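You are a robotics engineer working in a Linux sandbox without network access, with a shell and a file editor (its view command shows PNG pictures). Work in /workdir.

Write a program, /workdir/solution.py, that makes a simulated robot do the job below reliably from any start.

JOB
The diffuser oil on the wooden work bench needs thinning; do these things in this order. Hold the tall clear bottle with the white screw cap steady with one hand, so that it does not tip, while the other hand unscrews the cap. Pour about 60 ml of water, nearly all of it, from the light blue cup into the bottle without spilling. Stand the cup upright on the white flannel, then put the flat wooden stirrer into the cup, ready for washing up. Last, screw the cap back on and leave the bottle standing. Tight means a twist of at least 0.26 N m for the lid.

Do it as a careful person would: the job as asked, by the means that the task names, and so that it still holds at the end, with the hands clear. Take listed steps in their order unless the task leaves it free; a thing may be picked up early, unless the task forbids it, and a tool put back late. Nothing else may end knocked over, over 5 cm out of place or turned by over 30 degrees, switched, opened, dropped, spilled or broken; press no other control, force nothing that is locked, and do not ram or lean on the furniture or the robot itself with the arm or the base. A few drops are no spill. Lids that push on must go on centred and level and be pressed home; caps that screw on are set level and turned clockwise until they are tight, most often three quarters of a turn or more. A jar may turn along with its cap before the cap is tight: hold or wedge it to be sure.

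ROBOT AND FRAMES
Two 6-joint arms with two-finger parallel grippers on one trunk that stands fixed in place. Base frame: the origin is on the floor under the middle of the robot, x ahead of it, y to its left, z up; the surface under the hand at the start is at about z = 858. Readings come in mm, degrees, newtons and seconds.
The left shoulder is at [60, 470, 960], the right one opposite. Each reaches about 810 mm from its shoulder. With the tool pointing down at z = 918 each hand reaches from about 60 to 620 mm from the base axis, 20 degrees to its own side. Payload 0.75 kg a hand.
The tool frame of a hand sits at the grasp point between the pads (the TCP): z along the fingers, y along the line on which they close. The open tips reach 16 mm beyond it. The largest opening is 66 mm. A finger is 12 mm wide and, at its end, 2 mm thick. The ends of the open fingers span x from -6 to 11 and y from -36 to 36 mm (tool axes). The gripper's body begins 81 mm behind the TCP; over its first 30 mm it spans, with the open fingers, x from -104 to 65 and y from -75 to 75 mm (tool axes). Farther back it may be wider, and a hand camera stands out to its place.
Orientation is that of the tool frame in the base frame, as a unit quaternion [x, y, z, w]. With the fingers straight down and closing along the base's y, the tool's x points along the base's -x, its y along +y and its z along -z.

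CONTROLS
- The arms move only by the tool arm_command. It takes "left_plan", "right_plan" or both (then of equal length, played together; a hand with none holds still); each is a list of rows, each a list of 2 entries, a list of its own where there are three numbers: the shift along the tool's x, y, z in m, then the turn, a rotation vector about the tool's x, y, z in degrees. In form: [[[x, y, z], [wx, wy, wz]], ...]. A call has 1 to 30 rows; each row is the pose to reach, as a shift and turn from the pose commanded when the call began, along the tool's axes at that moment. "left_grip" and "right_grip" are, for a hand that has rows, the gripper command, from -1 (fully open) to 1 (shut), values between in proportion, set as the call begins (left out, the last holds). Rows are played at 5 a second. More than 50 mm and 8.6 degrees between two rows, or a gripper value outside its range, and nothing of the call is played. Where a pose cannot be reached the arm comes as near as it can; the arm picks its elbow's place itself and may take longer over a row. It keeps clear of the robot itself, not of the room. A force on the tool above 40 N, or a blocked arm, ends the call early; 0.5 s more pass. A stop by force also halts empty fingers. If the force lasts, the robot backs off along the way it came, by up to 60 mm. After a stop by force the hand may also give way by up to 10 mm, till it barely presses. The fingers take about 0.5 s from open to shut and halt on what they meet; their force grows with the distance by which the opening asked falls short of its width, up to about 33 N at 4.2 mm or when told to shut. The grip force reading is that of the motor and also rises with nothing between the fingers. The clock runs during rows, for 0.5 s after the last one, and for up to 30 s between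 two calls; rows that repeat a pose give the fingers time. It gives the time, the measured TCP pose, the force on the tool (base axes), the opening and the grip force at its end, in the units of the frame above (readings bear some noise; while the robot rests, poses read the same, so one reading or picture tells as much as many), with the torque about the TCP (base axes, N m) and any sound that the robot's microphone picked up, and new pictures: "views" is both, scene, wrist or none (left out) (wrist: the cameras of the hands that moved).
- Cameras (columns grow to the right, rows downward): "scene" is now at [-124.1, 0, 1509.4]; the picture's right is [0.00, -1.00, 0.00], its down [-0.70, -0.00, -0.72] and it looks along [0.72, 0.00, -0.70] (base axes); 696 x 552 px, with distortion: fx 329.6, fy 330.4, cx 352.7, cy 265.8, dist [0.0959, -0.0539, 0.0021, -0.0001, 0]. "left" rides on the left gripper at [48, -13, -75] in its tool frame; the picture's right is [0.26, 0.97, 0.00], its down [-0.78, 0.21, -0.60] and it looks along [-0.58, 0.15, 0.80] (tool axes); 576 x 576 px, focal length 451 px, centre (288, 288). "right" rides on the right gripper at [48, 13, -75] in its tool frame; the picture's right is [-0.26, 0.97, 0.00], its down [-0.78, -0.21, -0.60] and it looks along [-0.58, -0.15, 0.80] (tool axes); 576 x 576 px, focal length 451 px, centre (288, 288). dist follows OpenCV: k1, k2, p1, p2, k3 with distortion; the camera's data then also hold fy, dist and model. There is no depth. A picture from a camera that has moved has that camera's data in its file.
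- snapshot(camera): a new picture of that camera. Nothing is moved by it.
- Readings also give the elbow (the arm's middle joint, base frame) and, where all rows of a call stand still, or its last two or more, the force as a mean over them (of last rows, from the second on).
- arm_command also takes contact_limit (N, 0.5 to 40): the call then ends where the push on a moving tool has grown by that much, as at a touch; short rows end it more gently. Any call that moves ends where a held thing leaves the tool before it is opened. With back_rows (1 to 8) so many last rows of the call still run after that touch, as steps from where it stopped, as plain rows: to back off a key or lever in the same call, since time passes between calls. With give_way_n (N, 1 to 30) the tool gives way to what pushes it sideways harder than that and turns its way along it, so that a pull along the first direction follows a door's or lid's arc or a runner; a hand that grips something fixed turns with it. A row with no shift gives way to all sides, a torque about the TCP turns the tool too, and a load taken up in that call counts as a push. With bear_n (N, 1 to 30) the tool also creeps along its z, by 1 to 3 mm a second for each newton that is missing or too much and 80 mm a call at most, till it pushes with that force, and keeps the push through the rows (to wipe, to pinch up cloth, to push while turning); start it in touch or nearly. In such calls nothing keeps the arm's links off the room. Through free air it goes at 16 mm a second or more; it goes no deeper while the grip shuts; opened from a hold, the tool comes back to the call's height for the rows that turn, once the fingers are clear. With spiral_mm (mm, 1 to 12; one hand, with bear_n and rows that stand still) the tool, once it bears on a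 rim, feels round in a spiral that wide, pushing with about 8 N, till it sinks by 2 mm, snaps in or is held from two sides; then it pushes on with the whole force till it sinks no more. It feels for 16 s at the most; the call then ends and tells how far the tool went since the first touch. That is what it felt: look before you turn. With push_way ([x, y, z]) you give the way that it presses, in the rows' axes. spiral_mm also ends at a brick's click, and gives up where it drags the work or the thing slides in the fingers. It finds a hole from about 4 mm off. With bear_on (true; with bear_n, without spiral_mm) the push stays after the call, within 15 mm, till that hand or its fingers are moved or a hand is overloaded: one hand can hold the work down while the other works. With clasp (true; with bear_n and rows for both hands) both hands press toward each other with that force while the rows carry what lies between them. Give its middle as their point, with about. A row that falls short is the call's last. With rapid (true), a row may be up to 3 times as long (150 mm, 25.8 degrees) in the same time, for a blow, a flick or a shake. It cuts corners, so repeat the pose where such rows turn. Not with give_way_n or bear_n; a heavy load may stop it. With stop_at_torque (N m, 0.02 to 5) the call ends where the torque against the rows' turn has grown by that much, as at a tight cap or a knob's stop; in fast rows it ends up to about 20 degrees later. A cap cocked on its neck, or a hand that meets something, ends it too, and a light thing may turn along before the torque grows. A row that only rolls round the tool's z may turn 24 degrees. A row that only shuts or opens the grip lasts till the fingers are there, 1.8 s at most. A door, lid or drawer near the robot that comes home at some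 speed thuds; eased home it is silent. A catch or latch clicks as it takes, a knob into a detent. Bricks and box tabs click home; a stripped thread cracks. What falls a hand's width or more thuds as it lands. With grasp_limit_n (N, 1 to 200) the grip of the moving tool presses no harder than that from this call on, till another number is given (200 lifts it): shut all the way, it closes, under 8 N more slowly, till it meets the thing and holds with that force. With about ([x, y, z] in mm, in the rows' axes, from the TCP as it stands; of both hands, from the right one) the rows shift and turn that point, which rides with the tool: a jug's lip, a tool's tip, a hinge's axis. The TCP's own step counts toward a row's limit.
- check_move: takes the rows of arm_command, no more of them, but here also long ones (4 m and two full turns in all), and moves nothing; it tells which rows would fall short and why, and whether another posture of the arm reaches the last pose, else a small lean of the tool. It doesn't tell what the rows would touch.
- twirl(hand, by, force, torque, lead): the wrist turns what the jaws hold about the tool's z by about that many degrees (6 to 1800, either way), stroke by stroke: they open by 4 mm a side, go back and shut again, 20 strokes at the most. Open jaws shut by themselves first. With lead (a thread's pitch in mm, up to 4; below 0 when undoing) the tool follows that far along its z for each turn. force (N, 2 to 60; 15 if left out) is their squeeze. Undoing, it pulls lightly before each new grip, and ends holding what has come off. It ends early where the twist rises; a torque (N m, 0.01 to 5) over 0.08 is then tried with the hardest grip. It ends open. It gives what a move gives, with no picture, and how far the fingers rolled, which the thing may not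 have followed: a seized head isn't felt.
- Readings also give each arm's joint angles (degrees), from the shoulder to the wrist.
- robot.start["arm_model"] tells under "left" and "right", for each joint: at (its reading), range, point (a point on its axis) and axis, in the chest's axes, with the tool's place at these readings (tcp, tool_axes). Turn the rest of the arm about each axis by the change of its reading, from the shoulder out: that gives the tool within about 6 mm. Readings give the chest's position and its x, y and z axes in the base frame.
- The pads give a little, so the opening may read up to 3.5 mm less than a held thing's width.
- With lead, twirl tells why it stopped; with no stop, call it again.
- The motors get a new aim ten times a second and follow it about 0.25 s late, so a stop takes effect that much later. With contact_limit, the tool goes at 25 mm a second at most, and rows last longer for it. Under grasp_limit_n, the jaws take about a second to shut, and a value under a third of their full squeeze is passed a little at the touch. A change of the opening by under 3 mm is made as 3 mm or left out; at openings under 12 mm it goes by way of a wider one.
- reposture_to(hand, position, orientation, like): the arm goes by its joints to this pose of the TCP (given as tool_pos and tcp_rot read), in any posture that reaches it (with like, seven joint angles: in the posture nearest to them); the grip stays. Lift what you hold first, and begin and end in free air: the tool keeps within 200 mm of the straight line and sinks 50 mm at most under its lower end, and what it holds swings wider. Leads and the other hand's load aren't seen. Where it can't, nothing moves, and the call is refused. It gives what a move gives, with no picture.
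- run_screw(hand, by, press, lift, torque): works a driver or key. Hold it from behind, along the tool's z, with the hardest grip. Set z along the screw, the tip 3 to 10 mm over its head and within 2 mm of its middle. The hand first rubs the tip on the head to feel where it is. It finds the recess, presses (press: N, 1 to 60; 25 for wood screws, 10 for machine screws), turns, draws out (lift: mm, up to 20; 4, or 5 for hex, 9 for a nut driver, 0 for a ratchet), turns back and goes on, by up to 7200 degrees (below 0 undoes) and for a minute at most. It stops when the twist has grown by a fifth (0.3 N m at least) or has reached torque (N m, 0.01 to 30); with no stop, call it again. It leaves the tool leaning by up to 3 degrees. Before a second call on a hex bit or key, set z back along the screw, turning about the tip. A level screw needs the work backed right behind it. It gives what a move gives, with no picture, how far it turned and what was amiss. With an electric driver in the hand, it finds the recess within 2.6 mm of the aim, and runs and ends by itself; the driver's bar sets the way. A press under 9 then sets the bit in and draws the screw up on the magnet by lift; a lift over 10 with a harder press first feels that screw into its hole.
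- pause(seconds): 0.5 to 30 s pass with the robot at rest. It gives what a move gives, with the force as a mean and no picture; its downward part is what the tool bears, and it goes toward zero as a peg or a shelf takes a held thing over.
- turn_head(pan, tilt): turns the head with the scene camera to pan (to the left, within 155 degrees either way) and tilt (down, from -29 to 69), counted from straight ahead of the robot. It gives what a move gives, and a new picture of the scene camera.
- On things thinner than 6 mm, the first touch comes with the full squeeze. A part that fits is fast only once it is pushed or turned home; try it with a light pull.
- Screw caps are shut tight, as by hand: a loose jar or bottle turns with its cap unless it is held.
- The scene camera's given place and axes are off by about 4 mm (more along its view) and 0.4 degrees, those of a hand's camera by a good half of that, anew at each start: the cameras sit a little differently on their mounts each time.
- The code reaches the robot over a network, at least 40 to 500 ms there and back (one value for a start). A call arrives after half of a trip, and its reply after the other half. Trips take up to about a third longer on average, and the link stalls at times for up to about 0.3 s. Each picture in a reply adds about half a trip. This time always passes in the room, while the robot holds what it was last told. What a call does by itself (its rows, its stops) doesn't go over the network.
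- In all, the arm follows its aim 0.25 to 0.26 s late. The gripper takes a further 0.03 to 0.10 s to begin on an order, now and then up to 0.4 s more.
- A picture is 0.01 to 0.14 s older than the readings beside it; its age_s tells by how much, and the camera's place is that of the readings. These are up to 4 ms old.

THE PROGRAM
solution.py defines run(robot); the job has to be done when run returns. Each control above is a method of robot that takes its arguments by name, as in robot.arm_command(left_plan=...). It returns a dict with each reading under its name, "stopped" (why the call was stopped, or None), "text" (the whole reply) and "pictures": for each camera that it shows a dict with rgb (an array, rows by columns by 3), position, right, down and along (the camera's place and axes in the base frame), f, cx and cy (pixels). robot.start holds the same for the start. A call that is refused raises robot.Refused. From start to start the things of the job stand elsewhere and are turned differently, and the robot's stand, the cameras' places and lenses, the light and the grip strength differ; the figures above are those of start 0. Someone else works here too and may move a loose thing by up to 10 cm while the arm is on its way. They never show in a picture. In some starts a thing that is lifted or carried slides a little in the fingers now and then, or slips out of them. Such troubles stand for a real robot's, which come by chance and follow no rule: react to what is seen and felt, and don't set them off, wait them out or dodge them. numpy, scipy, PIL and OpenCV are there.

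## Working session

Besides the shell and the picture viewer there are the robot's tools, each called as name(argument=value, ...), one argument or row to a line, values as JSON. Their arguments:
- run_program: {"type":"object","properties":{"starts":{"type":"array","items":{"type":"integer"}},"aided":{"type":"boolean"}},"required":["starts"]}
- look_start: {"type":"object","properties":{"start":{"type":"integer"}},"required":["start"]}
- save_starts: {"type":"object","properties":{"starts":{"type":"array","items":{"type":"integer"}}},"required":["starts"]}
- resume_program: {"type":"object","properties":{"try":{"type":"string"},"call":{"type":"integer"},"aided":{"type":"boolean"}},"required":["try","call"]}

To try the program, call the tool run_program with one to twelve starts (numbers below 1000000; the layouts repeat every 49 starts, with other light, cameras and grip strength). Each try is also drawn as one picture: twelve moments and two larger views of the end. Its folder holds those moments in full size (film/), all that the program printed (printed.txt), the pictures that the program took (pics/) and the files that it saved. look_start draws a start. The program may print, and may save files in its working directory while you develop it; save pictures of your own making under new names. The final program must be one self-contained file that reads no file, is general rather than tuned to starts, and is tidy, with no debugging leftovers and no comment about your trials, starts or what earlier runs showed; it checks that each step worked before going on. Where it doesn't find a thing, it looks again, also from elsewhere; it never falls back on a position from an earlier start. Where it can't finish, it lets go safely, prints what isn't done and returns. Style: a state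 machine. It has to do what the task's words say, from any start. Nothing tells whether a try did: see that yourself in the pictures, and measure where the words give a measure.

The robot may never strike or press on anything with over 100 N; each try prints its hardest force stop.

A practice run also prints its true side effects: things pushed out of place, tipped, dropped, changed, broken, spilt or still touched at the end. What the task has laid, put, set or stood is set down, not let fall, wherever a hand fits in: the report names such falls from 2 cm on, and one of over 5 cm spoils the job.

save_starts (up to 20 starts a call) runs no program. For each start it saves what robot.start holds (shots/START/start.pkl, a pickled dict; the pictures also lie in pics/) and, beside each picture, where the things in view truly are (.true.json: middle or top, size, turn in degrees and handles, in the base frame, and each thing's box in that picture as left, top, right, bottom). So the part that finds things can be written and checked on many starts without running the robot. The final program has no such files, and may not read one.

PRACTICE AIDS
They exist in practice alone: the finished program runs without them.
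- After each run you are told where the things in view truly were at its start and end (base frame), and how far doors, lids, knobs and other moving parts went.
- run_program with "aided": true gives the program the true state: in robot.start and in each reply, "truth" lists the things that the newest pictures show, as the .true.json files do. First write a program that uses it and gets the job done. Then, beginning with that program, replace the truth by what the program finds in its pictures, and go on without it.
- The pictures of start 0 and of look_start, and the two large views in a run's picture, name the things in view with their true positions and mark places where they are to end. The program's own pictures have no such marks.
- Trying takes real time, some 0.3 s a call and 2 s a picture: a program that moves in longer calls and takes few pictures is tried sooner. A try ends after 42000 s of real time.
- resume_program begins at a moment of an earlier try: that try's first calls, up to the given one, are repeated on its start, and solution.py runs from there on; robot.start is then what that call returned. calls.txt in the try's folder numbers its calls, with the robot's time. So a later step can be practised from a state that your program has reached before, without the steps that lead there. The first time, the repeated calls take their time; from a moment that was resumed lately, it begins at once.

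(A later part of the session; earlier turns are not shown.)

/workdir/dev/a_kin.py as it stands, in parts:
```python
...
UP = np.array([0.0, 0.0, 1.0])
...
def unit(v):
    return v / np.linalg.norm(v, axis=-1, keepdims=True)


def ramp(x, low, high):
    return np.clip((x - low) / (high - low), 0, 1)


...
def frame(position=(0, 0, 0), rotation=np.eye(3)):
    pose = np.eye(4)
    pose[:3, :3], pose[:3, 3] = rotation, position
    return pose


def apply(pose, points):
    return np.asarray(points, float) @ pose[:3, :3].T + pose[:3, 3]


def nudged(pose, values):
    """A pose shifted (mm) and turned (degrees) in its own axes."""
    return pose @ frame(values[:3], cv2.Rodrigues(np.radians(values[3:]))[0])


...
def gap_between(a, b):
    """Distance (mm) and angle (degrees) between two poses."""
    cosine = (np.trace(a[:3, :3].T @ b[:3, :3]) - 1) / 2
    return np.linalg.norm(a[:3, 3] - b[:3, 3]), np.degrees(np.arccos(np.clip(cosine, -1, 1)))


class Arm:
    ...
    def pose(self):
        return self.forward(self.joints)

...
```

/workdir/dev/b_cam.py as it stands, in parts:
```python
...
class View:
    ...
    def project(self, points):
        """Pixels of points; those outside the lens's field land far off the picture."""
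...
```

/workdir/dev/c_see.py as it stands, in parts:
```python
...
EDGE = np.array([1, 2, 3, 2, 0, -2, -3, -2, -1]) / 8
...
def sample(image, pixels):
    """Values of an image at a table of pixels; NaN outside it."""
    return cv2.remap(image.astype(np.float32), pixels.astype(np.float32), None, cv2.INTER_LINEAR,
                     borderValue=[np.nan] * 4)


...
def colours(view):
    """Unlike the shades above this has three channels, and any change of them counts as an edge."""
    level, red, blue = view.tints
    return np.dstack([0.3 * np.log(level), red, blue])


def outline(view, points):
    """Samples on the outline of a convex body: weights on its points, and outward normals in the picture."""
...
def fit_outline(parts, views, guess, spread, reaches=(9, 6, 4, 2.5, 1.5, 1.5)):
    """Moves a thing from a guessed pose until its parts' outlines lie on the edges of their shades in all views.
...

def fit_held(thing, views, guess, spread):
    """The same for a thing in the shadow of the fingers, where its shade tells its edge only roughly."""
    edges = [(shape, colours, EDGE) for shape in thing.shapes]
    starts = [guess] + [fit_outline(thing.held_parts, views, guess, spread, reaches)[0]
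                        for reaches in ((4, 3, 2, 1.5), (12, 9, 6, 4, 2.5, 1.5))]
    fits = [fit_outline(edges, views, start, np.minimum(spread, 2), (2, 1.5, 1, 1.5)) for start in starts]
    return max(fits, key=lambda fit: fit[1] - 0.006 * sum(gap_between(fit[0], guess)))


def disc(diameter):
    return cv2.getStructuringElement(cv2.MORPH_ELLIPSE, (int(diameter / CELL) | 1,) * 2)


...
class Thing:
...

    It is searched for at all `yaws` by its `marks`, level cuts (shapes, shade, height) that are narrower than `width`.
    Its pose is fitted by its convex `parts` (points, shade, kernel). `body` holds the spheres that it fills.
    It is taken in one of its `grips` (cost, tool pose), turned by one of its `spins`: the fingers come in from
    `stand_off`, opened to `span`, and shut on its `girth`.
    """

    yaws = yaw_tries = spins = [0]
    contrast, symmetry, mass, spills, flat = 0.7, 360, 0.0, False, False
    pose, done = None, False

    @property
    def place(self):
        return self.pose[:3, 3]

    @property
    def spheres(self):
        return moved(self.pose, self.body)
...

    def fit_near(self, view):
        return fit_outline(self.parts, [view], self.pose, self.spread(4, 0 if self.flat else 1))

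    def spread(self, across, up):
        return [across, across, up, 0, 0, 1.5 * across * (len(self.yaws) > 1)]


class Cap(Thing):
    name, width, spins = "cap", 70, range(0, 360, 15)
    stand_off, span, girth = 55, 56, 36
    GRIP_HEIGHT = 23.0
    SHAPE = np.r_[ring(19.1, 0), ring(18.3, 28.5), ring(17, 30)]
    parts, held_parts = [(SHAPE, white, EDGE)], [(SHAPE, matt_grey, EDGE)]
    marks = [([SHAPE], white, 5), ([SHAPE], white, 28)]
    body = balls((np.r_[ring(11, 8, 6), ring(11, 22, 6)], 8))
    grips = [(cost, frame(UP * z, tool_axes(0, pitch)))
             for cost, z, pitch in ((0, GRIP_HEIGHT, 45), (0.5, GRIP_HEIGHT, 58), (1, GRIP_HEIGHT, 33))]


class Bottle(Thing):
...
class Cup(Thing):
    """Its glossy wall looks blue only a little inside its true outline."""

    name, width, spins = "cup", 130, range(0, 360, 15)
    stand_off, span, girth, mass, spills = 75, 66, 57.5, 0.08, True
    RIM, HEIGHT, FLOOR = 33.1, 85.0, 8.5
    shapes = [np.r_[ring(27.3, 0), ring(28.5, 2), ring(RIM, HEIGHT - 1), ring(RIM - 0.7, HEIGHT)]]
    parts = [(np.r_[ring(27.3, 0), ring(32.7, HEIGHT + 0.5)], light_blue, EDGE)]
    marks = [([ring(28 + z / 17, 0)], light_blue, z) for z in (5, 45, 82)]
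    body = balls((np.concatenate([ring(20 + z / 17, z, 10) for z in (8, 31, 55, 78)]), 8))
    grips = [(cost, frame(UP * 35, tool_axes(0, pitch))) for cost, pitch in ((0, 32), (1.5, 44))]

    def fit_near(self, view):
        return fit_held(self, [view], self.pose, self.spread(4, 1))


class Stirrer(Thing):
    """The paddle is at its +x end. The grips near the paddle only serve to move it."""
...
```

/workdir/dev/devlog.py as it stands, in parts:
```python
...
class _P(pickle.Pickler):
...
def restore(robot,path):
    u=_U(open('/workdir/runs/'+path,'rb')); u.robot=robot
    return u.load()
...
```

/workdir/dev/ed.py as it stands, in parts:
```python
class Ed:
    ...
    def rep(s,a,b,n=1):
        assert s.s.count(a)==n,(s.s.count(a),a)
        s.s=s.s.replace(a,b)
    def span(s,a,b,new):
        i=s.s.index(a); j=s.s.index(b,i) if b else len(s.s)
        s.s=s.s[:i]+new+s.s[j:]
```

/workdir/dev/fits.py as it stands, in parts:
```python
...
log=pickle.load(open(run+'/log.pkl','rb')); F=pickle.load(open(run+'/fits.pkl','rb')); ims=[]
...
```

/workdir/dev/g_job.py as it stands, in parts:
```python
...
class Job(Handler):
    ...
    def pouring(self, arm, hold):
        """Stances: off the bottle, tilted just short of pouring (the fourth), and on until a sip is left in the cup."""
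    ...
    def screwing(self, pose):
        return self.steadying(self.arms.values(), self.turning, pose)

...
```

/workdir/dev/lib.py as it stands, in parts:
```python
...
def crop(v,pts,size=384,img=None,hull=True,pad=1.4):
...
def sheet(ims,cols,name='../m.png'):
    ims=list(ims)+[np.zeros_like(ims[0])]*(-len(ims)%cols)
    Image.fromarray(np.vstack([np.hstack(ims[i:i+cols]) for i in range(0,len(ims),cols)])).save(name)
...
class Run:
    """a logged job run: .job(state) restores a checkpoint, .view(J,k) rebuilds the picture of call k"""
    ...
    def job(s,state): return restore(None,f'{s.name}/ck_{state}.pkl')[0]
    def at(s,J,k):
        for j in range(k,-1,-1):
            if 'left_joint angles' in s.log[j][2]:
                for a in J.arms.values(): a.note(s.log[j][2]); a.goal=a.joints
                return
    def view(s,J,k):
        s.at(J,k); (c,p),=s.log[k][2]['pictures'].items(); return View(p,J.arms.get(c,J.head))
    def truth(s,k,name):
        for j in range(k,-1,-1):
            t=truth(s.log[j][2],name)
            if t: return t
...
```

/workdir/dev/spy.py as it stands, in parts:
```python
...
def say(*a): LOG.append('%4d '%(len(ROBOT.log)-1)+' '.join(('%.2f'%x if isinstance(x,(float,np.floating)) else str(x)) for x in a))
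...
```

```bash
cd /workdir/dev; python fits.py 037_start38 330 5 225 233 271 279 299 318; cat > t24.py <<'E'
from lib import *
R=Run('037_start38'); J=R.job('pour'); a=J.arms['left']
for k in [*range(223,258),*range(269,304)]:
    c,kw,r=R.log[k]; t=truth(r,'beaker')
    if t and 'left_tool_pos' in r and ('left_plan' in kw or kw.get('hand')=='left' or c=='turn_head'):
        R.at(J,k); print(k,c[:4],r['clock'],a.pose[:3,3].round(),r['left_grip_width'],r['left_grip_force'],apply(np.linalg.inv(a.pose),t['centre']).round(),t['tilt'],np.degrees(a.joints).round(),np.round(r['left_force']))
E
python t24.py | sed 's/  */ /g;s/\. / /g'
```

```text
223 arm_ 468.8 [501 209 901.] 57.5 33.3 [-8 4 -8.] 0 [ 17 21 114 97 35 -125.] [-11 4 4.]
224 arm_ 470.8 [500 208 947.] 57.5 33.1 [-8 3 -7.] 0 [ 17 15 112 85 36 -111.] [ -2 -0 -12.]
226 arm_ 476.3 [ 460 -47 1110.] 59.4 32.9 [34 4 5.] 6 [ 62 35 45 -40 59 50.] [-14 28 -13.]
227 arm_ 480.1 [ 500 -14 1097.] 58.6 33.2 [35 0 1.] 49 [44 34 46 15 56 41.] [-11 10 -5.]
232 turn 490.9 [ 501 -14 1097.] 58.6 32.9 [35 0 1.] 49 [44 34 46 15 56 41.] [-11 9 -6.]
237 arm_ 506.4 [ 460 -47 1110.] 58.6 33.4 [35 3 4.] 2 [ 62 35 45 -40 59 50.] [-13 26 -12.]
239 repo 508.4 [ 461 -47 1111.] 58.6 33.1 [35 3 3.] 2 [ 62 35 45 -40 59 50.] [-3 7 -0.]
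242 arm_ 519.7 [376 443 980.] 58.6 33.0 [34 -3 7.] 2 [ 29 15 105 -42 101 136.] [15 -9 -3.]
250 turn 532.2 [376 443 980.] 58.6 32.9 [34 -3 7.] 2 [ 29 15 105 -42 101 136.] [ 15 -10 -3.]
251 turn 533.8 [376 443 980.] 58.6 32.8 [34 -3 7.] 2 [ 29 15 105 -42 101 136.] [15 -9 -3.]
252 arm_ 542.1 [512 248 984.] 57.8 33.0 [33 2 5.] 3 [ 45 20 96 -65 64 106.] [-12 11 -2.]
254 arm_ 544.2 [517 249 948.] 57.8 33.0 [32 2 4.] 1 [ 44 24 96 -65 61 108.] [ 2 -3 6.]
255 arm_ 545.8 [516 250 942.] 57.8 33.3 [33 2 4.] 1 [ 43 24 97 -65 60 109.] [ 2 -3 5.]
256 arm_ 547.0 [517 249 941.] 57.8 33.2 [32 2 4.] 1 [ 43 24 97 -66 60 110.] [ 2 -4 7.]
257 arm_ 548.2 [517 249 941.] 57.8 32.6 [32 2 5.] 1 [ 43 24 97 -66 60 109.] [ 0 1 -2.]
269 arm_ 568.2 [502 240 901.] 57.3 33.4 [-11 2 -3.] 0 [ 46 28 101 -71 60 120.] [-10 9 2.]
270 arm_ 570.2 [502 242 946.] 58.8 33.0 [18 1 14.] 26 [ 46 24 99 -67 63 113.] [ -0 2 -11.]
272 arm_ 574.3 [ 458 -49 1106.] 58.8 32.7 [21 3 11.] 26 [ 62 34 48 -43 56 53.] [-14 26 -10.]
273 arm_ 578.1 [ 498 -15 1095.] 58.8 32.6 [21 -1 9.] 42 [44 32 49 13 53 42.] [-24 21 -14.]
278 turn 588.8 [ 498 -15 1095.] 58.8 33.1 [21 -0 8.] 42 [44 32 48 14 53 42.] [-23 20 -13.]
283 arm_ 604.2 [ 460 -50 1113.] 58.8 33.0 [21 3 11.] 26 [ 62 35 47 -42 56 52.] [-1 4 2.]
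285 repo 606.3 [ 460 -50 1113.] 58.8 33.2 [21 3 11.] 27 [ 62 35 47 -43 56 52.] [ 4 -6 6.]
288 arm_ 618.0 [372 442 957.] 58.8 33.0 [22 -4 11.] 2 [ 17 10 103 -20 92 140.] [ 2 -1 6.]
296 turn 632.2 [372 442 957.] 58.6 32.3 [21 -3 11.] 2 [ 17 10 104 -20 91 140.] [ 3 -2 6.]
297 turn 633.8 [372 442 957.] 58.6 33.0 [21 -3 11.] 2 [ 17 10 104 -20 91 140.] [ 3 -2 6.]
298 arm_ 643.6 [513 247 961.] 57.8 32.7 [20 2 9.] 2 [ 35 18 91 -31 54 64.] [-14 10 -2.]
300 arm_ 645.6 [518 246 929.] 57.8 32.5 [20 3 8.] 1 [ 35 21 92 -32 51 66.] [ 2 -2 11.]
301 arm_ 647.2 [520 245 929.] 57.8 33.1 [21 3 7.] 0 [ 35 21 92 -33 50 67.] [ 2 -2 16.]
302 arm_ 648.4 [521 245 929.] 57.8 33.2 [20 3 7.] 0 [ 35 21 92 -33 50 67.] [ 3 -5 18.]
303 arm_ 650.4 [512 244 961.] 57.8 32.8 [21 3 8.] 1 [ 36 18 91 -31 55 65.] [ -1 2 -11.]
```

View /workdir/m.png

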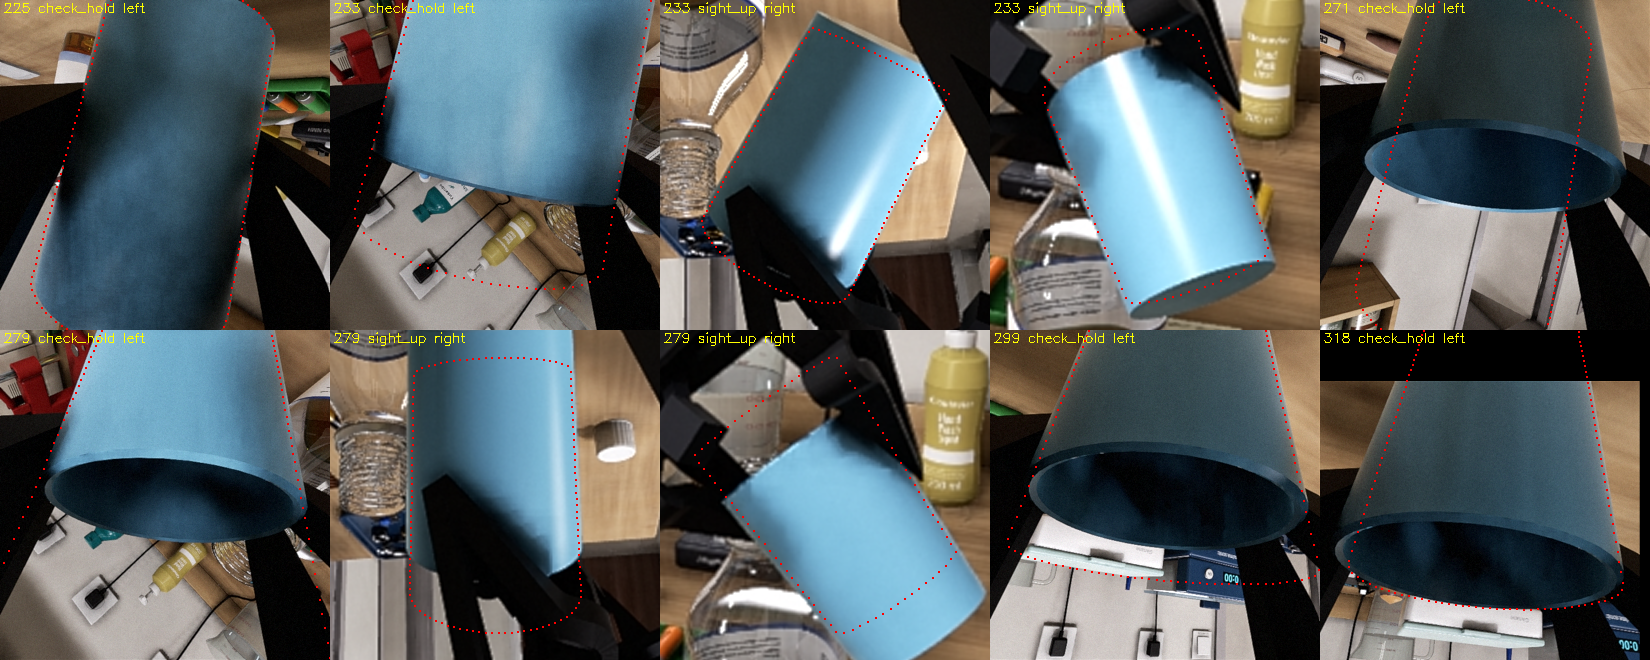

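```bash
cd /workdir/dev; for t in cup cap stirrer bottle; do echo $t $(grep -h "check_hold held $t" ../runs/03[1-7]*/say.txt | awk '{print $NF}' | sort -n | awk '{a[NR]=$1} END{print NR": ",a[1],a[2],a[3],a[4],a[5],a[6],"|",a[int(NR/4)],a[int(NR/2)],a[NR]}'); done
cat > t25.py <<'E'
from lib import *
from multiprocessing import Pool
def f(name):
    try: J=restore(None,f'{name}/ck_unscrew.pkl')[0]
    except Exception as e: return name
    t=time.time(); s=J.screwing(J.bottle.pose); t1=time.time()
    P=[J.pouring(a,h) for a in J.arms.values() for _,h in Cup.grips]
    return '%s %s screw %s pour %s  %.1fs %.1fs'%(name[9:],J.bottle.place.round(),s and round(s.cost,1),[p and round(float(p.cost),1) for p in P],t1-t,time.time()-t1)
names=[n for n in sorted(os.listdir('../runs')) if n[:3] in('032','034','037')]
with Pool(3) as p: print(*p.map(f,names),sep='\n')
E
python t25.py
```

```text
cup 156: 0.20 0.49 0.52 0.61 0.66 0.67 | 0.77 0.83 0.97
cap 124: 0.41 0.50 0.52 0.52 0.53 0.53 | 0.71 0.80 0.98
stirrer 60: 0.25 0.28 0.50 0.51 0.51 0.54 | 0.66 0.76 1.00
bottle 22: 0.41 0.50 0.50 0.53 0.53 0.53 | 0.53 0.62 0.76
11 [459. -14. 870.] screw 2.5 pour [0.0, 2.9, 0.0, 0.6]  0.5s 0.5s
13 [445. -56. 863.] screw 3.8 pour [3.7, None, 0.0, 0.0]  0.7s 0.5s
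14 [490.  13. 849.] screw 2.9 pour [0.0, 2.8, 0.5, None]  0.4s 0.6s
15 [460.  48. 870.] screw 1.6 pour [0.0, 0.0, 2.3, None]  0.4s 0.5s
17 [438.  98. 859.] screw 0.1 pour [0.0, 0.0, None, None]  0.6s 0.5s
18 [461.  22. 856.] screw 1.6 pour [0.0, 0.0, 0.0, 3.6]  0.5s 0.4s
19 [ 510. -385.  859.] screw None pour [None, None, 0.0, 0.0]  0.1s 0.6s
29 [429. 148. 851.] screw 1.6 pour [0.0, 0.0, None, None]  1.7s 0.6s
20 [417. -10. 866.] screw 4.5 pour [0.0, 0.0, 0.0, 0.0]  1.1s 0.6s
21 [441.  74. 863.] screw 0.5 pour [0.0, 0.0, None, None]  0.8s 0.5s
22 [494. -16. 866.] screw 3.0 pour [2.5, None, 0.1, None]  0.3s 0.5s
23 [465. -23. 862.] screw 6.0 pour [0.1, None, 0.0, 0.2]  0.7s 0.5s
24 [470.  -7. 862.] screw 2.7 pour [0.0, 3.4, 0.0, 1.5]  0.5s 0.7s
25 [550. -54. 861.] screw 11.2 pour [None, None, 0.3, None]  0.2s 0.4s
26 [390. -16. 859.] screw 0.5 pour [0.0, 0.0, 0.0, 0.0]  0.5s 0.7s
27 [428.   6. 851.] screw 1.1 pour [0.0, 0.0, 0.0, 0.2]  0.5s 0.6s
28 [428.  67. 871.] screw 0.3 pour [0.0, 0.0, 2.0, None]  0.7s 0.4s
31 [373. -95. 862.] screw 0.0 pour [0.2, None, 0.0, 0.0]  0.7s 0.6s
32 [555.  38. 867.] screw 6.8 pour [3.8, None, None, None]  0.2s 0.4s
33 [591. 188. 861.] screw None pour [0.0, 0.0, None, None]  0.1s 0.5s
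34 [493.   3. 859.] screw 3.2 pour [0.1, None, 0.3, None]  0.4s 0.4s
35 [452. -86. 845.] screw 0.7 pour [None, None, 0.0, 0.0]  0.5s 0.4s
36 [520. 106. 857.] screw 2.9 pour [0.0, 0.0, None, None]  0.3s 0.3s
38 [539.  15. 864.] screw 5.6 pour [3.1, None, None, None]  0.1s 0.3s
```

```bash
cd /workdir/dev; for t in cup stirrer; do echo $t $(grep -h "sight_up held $t" ../runs/03[1-7]*/say.txt | awk '{print $NF}' | sort -n | awk '{a[NR]=$1} END{print NR": ",a[1],a[2],a[3],a[4],a[5],a[6],"|",a[int(NR/4)],a[int(NR/2)],a[NR]}'); done
grep "check_hold held\|sight_up held" ../runs/03[1-7]*/say.txt | grep -v start38 | tr -d '[]' | awk '{m=0; for(i=6;i<=11;i++){v=$i<0?-$i:$i; if(v>m)m=v}; if($NF<0.5||m>6)print}' | cut -c9-; ./S 034_start22 180 330 | grep -v "locate"
```

```text
cup 42: 0.50 0.73 0.75 0.76 0.81 0.84 | 0.89 0.93 0.99
stirrer 23: 0.21 0.27 0.31 0.34 0.36 0.38 | 0.36 0.42 0.69
031_start10/say.txt: 167 sight_up held stirrer  0.3  0.6 -0.  -0.8 -0.  -0.4 0.45
031_start16/say.txt: 168 check_hold held stirrer -0.4  0.1 -1.1  0.   0.7 -0.5 0.25
031_start16/say.txt: 175 sight_up held stirrer -1.1 -9.4 -1.7  0.1  1.2  2.6 0.38
031_start19/say.txt:  36 check_hold held bottle  6.2 -0.8 -4.6 -0.1 -1.8 -0.1 0.50
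031_start19/say.txt: 253 sight_up held stirrer  2.1  5.3  3.2 -0.  -0.8  0.4 0.49
031_start37/say.txt: 195 sight_up held stirrer -1.   0.4  0.3 -0.  -0.2 -0.1 0.47
031_start7/say.txt: 157 sight_up held stirrer -0.2  0.4  0.4  0.2  1.2  0.3 0.38
031_start8/say.txt: 162 sight_up held stirrer  0.9 -0.6  0.8  0.2 -0.6 -1.  0.41
031_start9/say.txt: 138 sight_up held stirrer  2.   1.3  0.6  1.1 -0.2 -0.7 0.39
032_start11/say.txt: 163 check_hold held stirrer -1.   0.  -6.8  0.   3.4 -0.4 0.64
032_start13/say.txt:  70 check_hold held cap -6.7 -0.6 -1.6  1.8 12.9 -0.2 0.78
032_start13/say.txt:  76 check_hold held cap   6.6   0.2   3.7  -0.6 -11.3  -0.1 0.94
032_start14/say.txt: 144 sight_up held stirrer -1.3  1.5 -0.8 -1.   0.8 -0.4 0.40
032_start15/say.txt: 164 sight_up held stirrer  0.7  1.1 -0.2 -0.1  0.8 -0.2 0.48
032_start17/say.txt: 161 sight_up held stirrer  0.2 -0.2 -0.2 -0.8 -0.1 -1.9 0.27
032_start18/say.txt: 191 check_hold held bottle  5.  -0.1 -6.5  0.3  0.7  0.1 0.53
032_start18/say.txt: 222 sight_up held stirrer -2.3  6.3 -4.7 -2.5  0.9  1.1 0.42
032_start19/say.txt: 166 check_hold held cup  5.4  0.6 -7.  -0.4 -1.6  0.  0.49
032_start19/say.txt: 366 check_hold held bottle  0.5 -0.1 -0.  -0.1 -0.1  0.  0.41
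032_start29/say.txt: 137 sight_up held stirrer  1.  -0.3  1.2  0.1 -1.  -0.6 0.21
033_start249/say.txt:  63 check_hold held cap  0.9  0.   0.  -0.2 -1.7  0.  0.41
034_start20/say.txt: 173 sight_up held stirrer -1.5  0.6  2.1 -0.7  0.3 -0.2 0.49
034_start21/say.txt: 184 sight_up held stirrer -3.4  5.  -3.5 -0.9  1.   0.6 0.47
034_start23/say.txt:  99 check_hold held cap  6.7  0.6 -3.   0.1 -0.6  0.  0.78
034_start23/say.txt: 133 check_hold held cup -9.3  0.4  2.4 -0.2  3.1  0.1 0.95
034_start23/say.txt: 196 check_hold held stirrer  3.8  0.5 -4.1  0.   0.2 -1.2 0.28
034_start23/say.txt: 204 sight_up held stirrer -1.9 -0.6  0.9 -1.3  1.3  0.  0.43
034_start23/say.txt: 242 check_hold held cap  0.3  0.2 -3.1 -0.4  8.4  0.  0.68
034_start24/say.txt: 114 check_hold held cup -0.5 -0.2  9.2  0.2 -2.1 -0.  0.95
034_start24/say.txt: 187 sight_up held stirrer -0.8  3.4 -1.6 -1.8 -1.7 -0.8 0.34
034_start25/say.txt: 207 sight_up held stirrer  2.   3.4 -4.9 -0.3 -1.   0.2 0.36
034_start26/say.txt:  64 check_hold held cap  1.3 -0.3 -3.1  0.4  9.8 -0.  0.74
034_start26/say.txt: 169 sight_up held stirrer  1.5 -0.1  1.2  0.4 -0.4 -0.8 0.31
034_start27/say.txt: 162 sight_up held stirrer -5.9  2.8 -1.4 -0.9 -0.2 -1.1 0.45
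037_start33/say.txt:  85 check_hold held bottle -1.6  0.5 -7.2  0.3  0.   0.  0.73
037_start33/say.txt:  87 check_hold held bottle -9.8  0.3  0.1  0.1  3.2 -0.  0.65
037_start36/say.txt:  98 sight_up held cup -0.8  6.5 -0.2  1.8  1.6 -0.  0.92
-- 034_start22
 184 inspect True
 184 == set_cap_on 2114s
 191 fit_near fit [ 1.6 0.4 0.1 0. -0. 0. ] 0.51 
 193 fit_near fit [-2.3 0.2 2.4 0. -0. -0. ] 0.36 
 195 shut right cap 35.60 [ 0. 0.4 -0.7 0.1 0.1 -0.1]
 197 check_hold held cap [-4.9 0.4 1. -0.9 -2.3 -0. ] 0.54
 203 fit_near fit [ 0.3 0.4 -0.4 0. 0. 0.5] 0.90 
 205 fit_near fit [-0.6 0.1 -0.6 0. 0. 0.1] 0.89 
 207 shut left bottle 37.00 [ 0.2 -0.6 1. 0.1 0. -0.1]
 209 check_hold held cap [-2.9 -0.4 -5.6 0.3 5.5 0. ] 0.63
 213 hook False [499.0, -7.0, 1095.0] y-95.0 t15; [495.0, -16.0, 971.0] y-33.0 t0 [495.0, -11.0, 1094.0] y-96.0 t4; [493.0, -
 217 hook False [495.0, -4.0, 1096.0] y-95.0 t15; [495.0, -16.0, 971.0] y-32.0 t0 [491.0, -7.0, 1094.0] y-96.0 t4; [493.0, -1
 221 hook False [501.0, -7.0, 1095.0] y-95.0 t14; [495.0, -16.0, 971.0] y-32.0 t0 [498.0, -11.0, 1093.0] y-96.0 t3; [494.0, -
 225 hook False [493.0, -3.0, 1096.0] y-95.0 t14; [495.0, -16.0, 971.0] y-32.0 t0 [489.0, -6.0, 1094.0] y-96.0 t3; [493.0, -1
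 228 hook False [499.0, -24.0, 1096.0] y-94.0 t14; [494.0, -17.0, 971.0] y-32.0 t1 [500.0, -12.0, 1093.0] y-95.0 t1; [495.0, 
 228 TROUBLE Trouble('the cap does not go onto the neck')
 228 set_cap_on1702
 228 == recover 4597s
 244 == set_cap_on 4796s
 249 fit_near fit [ 0.5 0.4 -0.3 0. 0. 0.6] 0.91 
 251 fit_near fit [ 0. -0.1 -0.5 0. 0. 0.1] 0.88 
 253 shut left bottle 37.30 [ 0.4 -0.1 0.5 0.1 0.1 -0. ]
 255 check_hold held cap [ 0.2 1.1 2. -0.4 -4.4 0. ] 0.55
 258 hook False [494.0, -18.0, 1096.0] y-84.0 t14; [495.0, -16.0, 971.0] y-32.0 t0 [496.0, -8.0, 1092.0] y-84.0 t2; [494.0, -
 261 hook False [491.0, -16.0, 1096.0] y-84.0 t14; [494.0, -16.0, 971.0] y-32.0 t0 [493.0, -6.0, 1093.0] y-84.0 t2; [493.0, -
 264 hook False [499.0, -20.0, 1096.0] y-84.0 t13; [494.0, -17.0, 971.0] y-32.0 t1 [499.0, -9.0, 1093.0] y-84.0 t2; [494.0, -
 267 hook False [488.0, -16.0, 1096.0] y-84.0 t13; [494.0, -16.0, 971.0] y-32.0 t0 [488.0, -6.0, 1093.0] y-84.0 t3; [493.0, -
 270 hook False [502.0, -21.0, 1096.0] y-84.0 t13; [494.0, -17.0, 971.0] y-31.0 t1 [501.0, -10.0, 1093.0] y-84.0 t3; [492.0, 
 270 TROUBLE Trouble('the cap does not go onto the neck')
 270 set_cap_on1702
 270 == recover 6268s
 287 == set_cap_on 6507s
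 293 fit_near fit [-0.1 -0.1 -0.1 0. 0. -0.5] 0.90 
 295 fit_near fit [ 1.1 -0.5 -0.6 0. 0. 0.2] 0.89 
 297 shut left bottle 36.60 [ 1.3 -0.2 0.5 0.3 0.1 -0. ]
 299 check_hold held cap [ 5.7 -0.9 -3.8 0.5 5.3 -0.1] 0.79
 302 hook True [498.0, -13.0, 1086.0] y-94.0 t11; [497.0, -13.0, 972.0] y-32.0 t2 [494.0, -15.0, 1071.0] y-94.0 t1; [494.0, -
 309 == end 7115s
```

```bash
cd /workdir/dev; python fits.py 034_start22 330 6 191 193 197 209 255 299; python - <<'E'
from lib import *
R=Run('034_start22'); J=R.job('set_cap_on'); a=J.arms['right']
for k in (193,195,197,209,213,228,255,270,299):
    R.at(J,k); t=[t for t in R.log[k][2]['truth'] if t['name']=='lid']; t=min(t,key=lambda t:np.linalg.norm(t['centre']-a.pose[:3,3])); print(k,apply(np.linalg.inv(a.pose),t['centre']).round(1),t['tilt'],np.degrees(np.arcsin(-a.pose[2,2])).round(1))
E
```

```text
193 [10.3 -2.2 30.5] 0 33.1
195 [10.9 -2.1  6. ] 0 33.1
197 [10.5 -1.7  6.1] 0 33.1
209 [11.2 -1.5  8.9] 3 35.2
213 [11.6 -0.9  8. ] 4 27.7
228 [ 9.9 -1.3  8.2] 1 27.8
255 [11.  -2.2  9.6] 2 29.8
270 [13.3 -1.9  9.2] 3 31.9
299 [13.5 -1.4  9.6] 5 34.3
```

View /workdir/m.png

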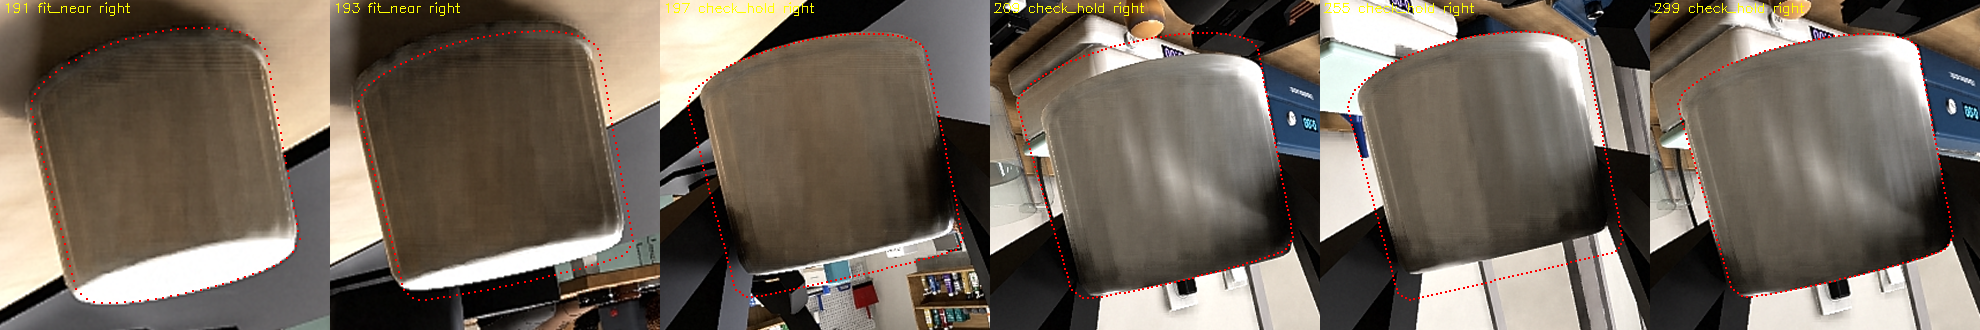

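```bash
cd /workdir/dev; cat > mkset.py <<'E'
from lib import *
from lib import _P
import copy,re
TN={'cap':('lid',15),'cup':('soaking beaker',42.5),'bottle':('diffuser oil bottle',106.5),'stirrer':('wooden stirrer',3)}
os.makedirs('../runs/sets',exist_ok=True); n=0
for name in sorted(os.listdir('../runs')):
    if name[:3] not in sys.argv[1:] or not os.path.exists(f'../runs/{name}/log.pkl'): continue
    R=Run(name); J=R.job('unscrew'); L=open(f'../runs/{name}/say.txt').read().split('\n'); out=[]
    for i,l in enumerate(L):
        w=l.split()
        if len(w)<4 or w[1] not in('check_hold','straddle_cap','fit_near'): continue
        th=w[3] if w[2]=='held' else next((m.split()[3] for m in L[i:i+5] if ' shut ' in m),None)
        if th is None or (w[1]=='fit_near' and th not in('cap','cup')): continue
        k=int(w[0]); v=R.view(J,k); ts=[t for t in R.log[k][2]['truth'] if t['name']==TN[th][0]]
        if not ts: continue
        t=min(ts,key=lambda t:np.linalg.norm(t['centre']-v.tool[:3,3])); tool=v.tool
        y=unit(tool[:3,1]*[1,1,0]); x=np.cross(y,UP)
        if x@tool[:3,2]<0: x,y=-x,-y
        if th=='stirrer' and np.linalg.norm(t['centre'][:2]-tool[:2,3])>25 and x@(t['centre']-tool[:3,3])<0: x,y=-x,-y
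        out.append(dict(run=name,k=k,kind=w[1],thing=th,view=v,true=frame(np.array(t['centre'])-UP*TN[th][1],np.c_[x,y,UP]),tilt=t.get('tilt',0),h=TN[th][1]))
    for a in J.arms.values(): a.thing=None
    with open(f'../runs/sets/{name}.pkl','wb') as f: _P(f).dump(out)
    n+=len(out)
print(n)
E
python mkset.py 031 032 033 034 037
cat > t26.py <<'E'
from lib import *
from multiprocessing import Pool
T={'cap':Cap(),'cup':Cup(),'bottle':Bottle(),'stirrer':Stirrer()}; th=sys.argv[1]; kinds=sys.argv[2].split(',')
def f(file):
    out=[]
    for c in restore(None,'sets/'+file):
        if c['thing']!=th or c['kind'] not in kinds or c['tilt']>8: continue
        rng=np.random.default_rng(c['k']); t=T[th]; t0=time.process_time()
        if c['kind']=='check_hold': g=nudged(c['true'],rng.normal(size=6)*[3,.3,3,.3,3 if th in('cap','cup') else 1,0]); p,s=fit_held(t,[c['view']],g,[6,.2,6,.3,6,.3])
        elif c['kind']=='fit_near': t.pose=nudged(c['true'],rng.normal(size=6)*[1.5,1.5,1,0,0,0]); p,s=t.fit_near(c['view'])
        else: g=nudged(c['true'],rng.normal(size=6)*[1.5,1.5,1.5,0,0,0]); p,s=fit_held(t,[c['view']],g,[2,2,2,.3,.3,0])
        e=apply(np.linalg.inv(c['true'])@p,UP*c['h'])-UP*c['h']
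        out.append((c['run'],c['k'],c['kind'],e,np.degrees(np.arccos(min(1,p[2,2])))-c['tilt'],s,time.process_time()-t0,crop(c['view'],apply(p,np.concatenate(t.shapes)),250,pad=1.25)))
    return out
with Pool(4) as p: A=sum(p.map(f,sorted(os.listdir('../runs/sets')),1),[])
for kind in kinds:
    B=[a for a in A if a[2]==kind]; E=np.array([a[3] for a in B]); n=np.linalg.norm(E-np.median(E,0),axis=1)
    print(kind,len(B),'med',np.median(E,0),'err',np.percentile(n,[50,90,97,100]),'tilt',np.percentile(np.abs([a[4] for a in B]),[50,90,97,100]),'share',np.percentile([a[5]*100 for a in B],[0,3,10,50]),'%.2fs'%np.mean([a[6] for a in B]))
A.sort(key=lambda a:-np.linalg.norm(a[3])-abs(a[4])/2)
for a in A[:12]: cv2.putText(a[7],'%s %d %s %.0f %.2f'%(a[0][9:],a[1],a[3].round().astype(int),a[4],a[5]),(2,12),0,.42,(255,255,0),1)
sheet([a[7] for a in A[:12]],6)
E
nproc; python t26.py cup check_hold,fit_near; python t26.py cap check_hold,fit_near,straddle_cap
```

```text
593
2
check_hold 113 med [ 1.   0.1 -1.9] err [ 4.7  7.2  8.9 14.4] tilt [1.2 3.1 5.3 7.1] share [16.3 35.  47.2 71.5] 0.08s
fit_near 128 med [0.3 0.1 0.3] err [ 4.8  7.6  9.  11. ] tilt [0. 0. 0. 0.] share [49.8 55.7 62.  81.1] 0.07s
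check_hold 123 med [-0.2  0.4 -0.2] err [ 4.9  9.1 12.  22.8] tilt [ 1.   8.8 12.7 18.1] share [26.3 33.4 46.6 70.9] 0.08s
fit_near 38 med [ 0.7  1.7 -0.3] err [4.  7.6 9.5 9.8] tilt [0. 0. 0. 0.] share [29.9 46.1 69.3 96.2] 0.04s
straddle_cap 65 med [-0.5  0.1  0.7] err [4.4 7.2 8.  8. ] tilt [0.3 0.7 0.8 1.7] share [48.3 54.4 59.3 72.4] 0.08s
```

View /workdir/m.png

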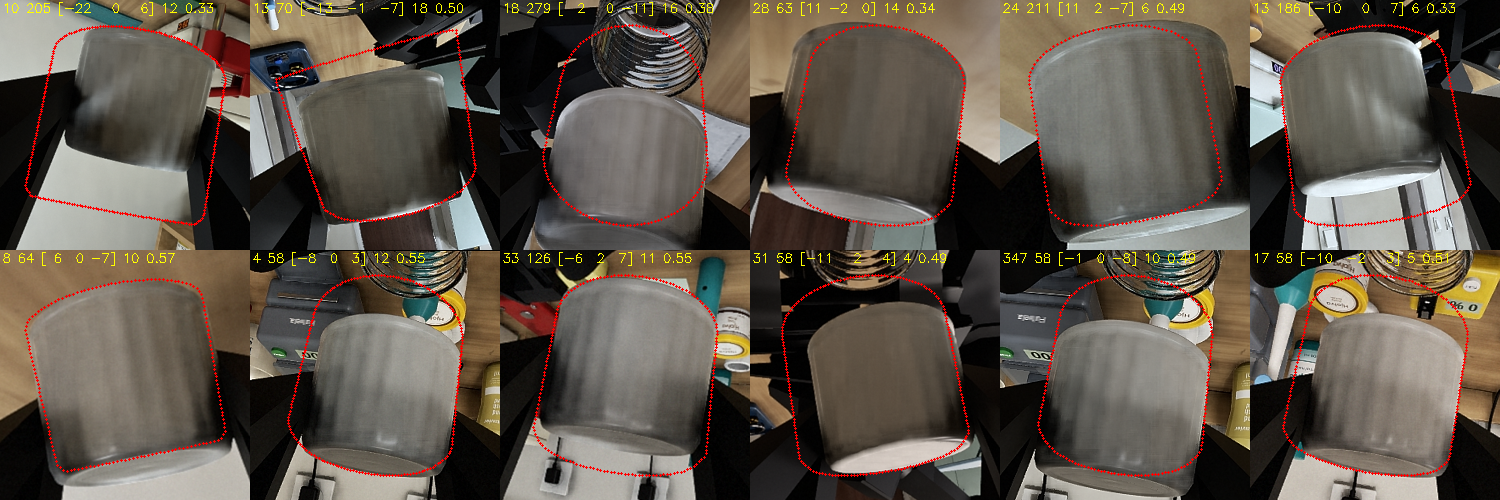

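```bash
cd /workdir/dev; python - <<'E'
from ed import Ed
print(open('ed.py').read())
s=open('mkset.py').read()
s=s.replace("; out=[]\n","; out=[]\n    off=np.mean([t.place+UP*TN[t.name][1]-tru(R.log,t.name)['centre'] for t in (J.cup,J.bottle)],0)\n")
s=s.replace("frame(np.array(t['centre'])-UP*TN[th][1],","frame(t['centre']+off-UP*TN[th][1]-(w[1]=='check_hold')*y*(y@(t['centre']+off-tool[:3,3])),")
open('mkset.py','w').write(s)
s=open('t26.py').read().replace('Pool(4)','Pool(2)'); open('t26.py','w').write(s)
E
python mkset.py 031 032 033 034 037;python t26.py cup check_hold,fit_near; python t26.py cap check_hold,fit_near,straddle_cap; python t26.py stirrer check_hold
```

```text
class Ed:
    def __init__(s,f): s.f='/workdir/dev/'+f; s.s=open(s.f).read()
    def __enter__(s): return s
    def __exit__(s,t,*a):
        if t is None: open(s.f,'w').write(s.s)
    def rep(s,a,b,n=1):
        assert s.s.count(a)==n,(s.s.count(a),a)
        s.s=s.s.replace(a,b)
    def span(s,a,b,new):
        i=s.s.index(a); j=s.s.index(b,i) if b else len(s.s)
        s.s=s.s[:i]+new+s.s[j:]

593
check_hold 113 med [ 0.2  0.1 -0.5] err [1.7 3.8 5.4 7. ] tilt [1.2 2.4 3.4 5.7] share [22.2 49.3 58.4 77.6] 0.08s
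fit_near 128 med [ 0.1 -0.1  1. ] err [1.4 2.8 4.4 5.7] tilt [0. 0. 0. 0.] share [48.7 56.2 63.4 82.3] 0.07s
check_hold 123 med [0.1 0.  0.4] err [1.6 5.4 8.  9.1] tilt [ 0.7  8.3 12.4 18.1] share [40.5 45.8 52.2 76.7] 0.07s
fit_near 38 med [0.4 0.7 1.2] err [1.5 3.8 5.5 6. ] tilt [0. 0. 0. 0.] share [35.7 52.1 75.4 96.7] 0.04s
straddle_cap 65 med [0.1 0.2 0.5] err [ 1.6  3.   6.3 13.1] tilt [0.3 0.7 0.8 0.9] share [46.9 56.  59.9 72.4] 0.07s
check_hold 37 med [ 2.2  0.1 -2.7] err [3.3 7.  9.3 9.9] tilt [1.4 3.2 5.1 5.8] share [20.1 28.4 37.3 70.1] 0.10s
```

```bash
cd /workdir/dev; python - <<'E'
from ed import Ed
with Ed('c_see.py') as e:
    e.span('def fit_held','def disc','''def scan(thing, views, guess, spread):
    """Of many poses round a guess, those at whose outlines an even colour inside gives way to another."""
    offsets = np.random.default_rng(0).normal(size=(2000, 6)) * spread
    poses, scores = np.array([nudged(guess, offset) for offset in offsets]), 0
    for view, shape in itertools.product(views, thing.shapes):
        weights, normals = outline(view, apply(guess, shape))
        pixels = view.project(weights @ shape @ poses[:, :3, :3].transpose(0, 2, 1) + poses[:, None, :3, 3])
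        step = normals * max(1.5, 1.3 * view.focal[0] / np.linalg.norm(apply(guess, shape.mean(0)) - view.origin))
        deep, inner, outer = (sample(colours(view), pixels + k * step) for k in (-3, -1, 1))
        leaps = np.linalg.norm(outer - inner, axis=2) - 1.5 * np.linalg.norm(inner - deep, axis=2)
        scores = scores + np.nan_to_num(ramp(leaps, -0.05, 0.1), nan=0.5).sum(1)
    return poses[np.argsort(-scores)[:6]]


def fit_held(thing, views, guess, spread):
    """Fits a thing in the shadow of the fingers, where its shade tells its edge only roughly."""
    edges = [(shape, colours, EDGE) for shape in thing.shapes]
    starts = [guess, *scan(thing, views, guess, spread)]
    starts += [fit_outline(thing.held_parts, views, guess, spread, reaches)[0]
               for reaches in ((4, 3, 2, 1.5), (12, 9, 6, 4, 2.5, 1.5))]
    fits = [fit_outline(edges, views, start, np.minimum(spread, 2), (2, 1.5, 1, 1.5)) for start in starts]
    return max(fits, key=lambda fit: fit[1] - 0.006 * sum(gap_between(fit[0], guess)))


''')
    e.rep('''    def fit_near(self, view):
        return fit_held(self, [view], self.pose, self.spread(4, 1))

''','')
    e.rep('''        return fit_outline(self.parts, [view], self.pose, self.spread(4, 0 if self.flat else 1))''','''        if self.plain:
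            return fit_held(self, [view], self.pose, self.spread(4, 1))
        return fit_outline(self.parts, [view], self.pose, self.spread(4, 0 if self.flat else 1))''')
    e.rep('''    contrast, symmetry, mass, spills, flat = 0.7, 360, 0.0, False, False
''','''    contrast, symmetry, mass = 0.7, 360, 0.0
    spills = flat = plain = False
''')
    e.rep('stand_off, span, girth = 55, 56, 36','stand_off, span, girth, plain = 55, 56, 36, True')
    e.rep('stand_off, span, girth, mass, spills = 75, 66, 57.5, 0.08, True','stand_off, span, girth, mass, spills, plain = 75, 66, 57.5, 0.08, True, True')
    e.rep('(1.5, 44))]\n\n\n','(1.5, 44))]\n\n\n')
E
python t26.py cup check_hold,fit_near;  python t26.py stirrer check_hold; python t26.py cap check_hold,fit_near,straddle_cap
```

```text
check_hold 113 med [-0.1  0.1 -0.3] err [1.7 3.2 3.9 4.8] tilt [1.2 2.4 2.9 4.3] share [65.8 69.5 72.8 81.7] 0.24s
fit_near 128 med [ 0.4 -0.1  1.1] err [1.3 2.7 4.1 5. ] tilt [0. 0. 0. 0.] share [58.  64.2 68.8 84.5] 0.21s
check_hold 37 med [ 1.5  0.1 -2.7] err [ 3.3  7.7  9.5 10.1] tilt [1.3 3.9 5.1 5.8] share [30.  34.9 48.2 71.4] 0.27s
check_hold 123 med [0.7 0.1 0.4] err [1.4 3.3 5.5 8.3] tilt [ 0.6  5.   9.8 11.7] share [39.4 55.3 61.3 81.2] 0.18s
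fit_near 38 med [0.2 0.6 1.3] err [1.6 3.9 6.2 6.4] tilt [0. 0. 0. 0.] share [51.9 71.1 81.4 90.6] 0.14s
straddle_cap 65 med [0.2 0.2 0.5] err [1.5 2.8 4.1 6.3] tilt [0.3 0.6 0.8 0.8] share [48.3 57.1 61.6 73.4] 0.18s
```

View /workdir/m.png

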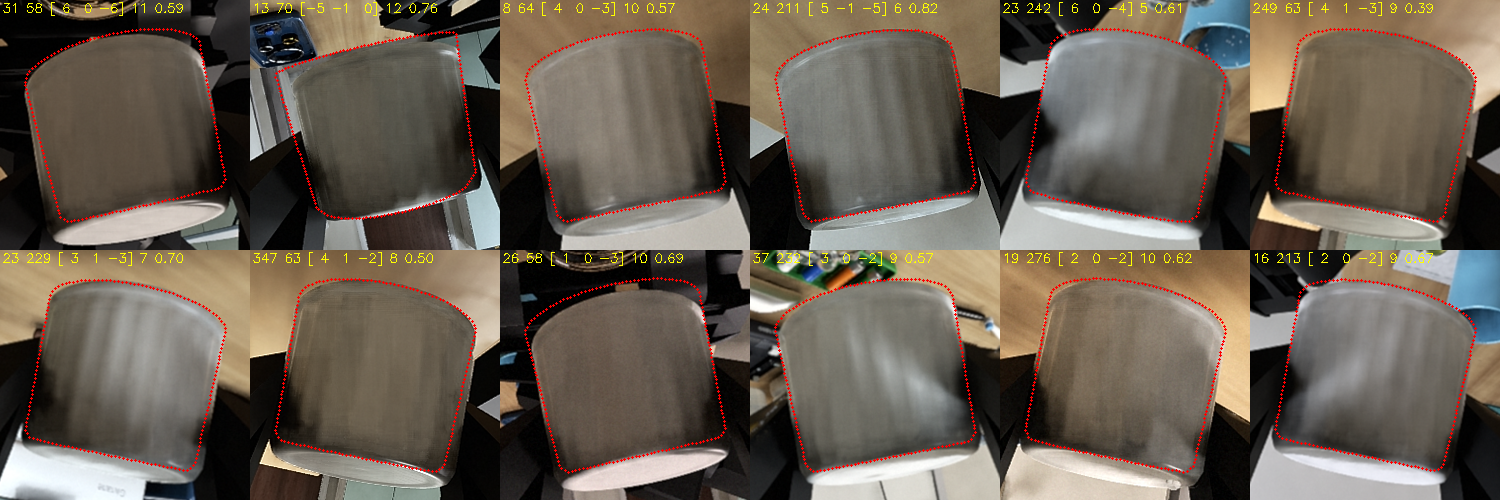

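```bash
cd /workdir/dev; python - <<'E'
from ed import Ed
with Ed('c_see.py') as e:
    e.rep("fit[1] - 0.006 * sum(gap_between(fit[0], guess)))","fit[1] - min(0.25, np.dot(gap_between(fit[0], guess), (0.006, 0.02))))")
E
python t26.py cap check_hold; cp c_see.py /tmp/c_see.keep
sed -i 's/^    marks = \[(\[SHAPE\], white, 5), (\[SHAPE\], white, 28)\]/&\n    shapes = [SHAPE, ring(17.6, 29.5)]/' c_see.py; python t26.py cap check_hold,fit_near,straddle_cap
```

```text
check_hold 123 med [0.6 0.1 0.4] err [1.5 3.1 6.3 8.8] tilt [ 0.6  2.9  6.5 11.7] share [39.4 49.8 59.1 80.6] 0.17s
check_hold 123 med [-0.2  0.   1. ] err [1.4 2.9 4.2 6.6] tilt [ 0.8  3.7  7.5 11.7] share [27.7 50.3 54.1 74.3] 0.19s
fit_near 38 med [-0.1  0.6  1.5] err [1.6 3.4 5.9 6.4] tilt [0. 0. 0. 0.] share [64.6 69.8 72.3 78.8] 0.16s
straddle_cap 65 med [-0.3  0.   0.8] err [1.6 2.8 4.3 6. ] tilt [0.6 1.2 1.3 1.7] share [46.5 47.2 50.2 65.9] 0.19s
```

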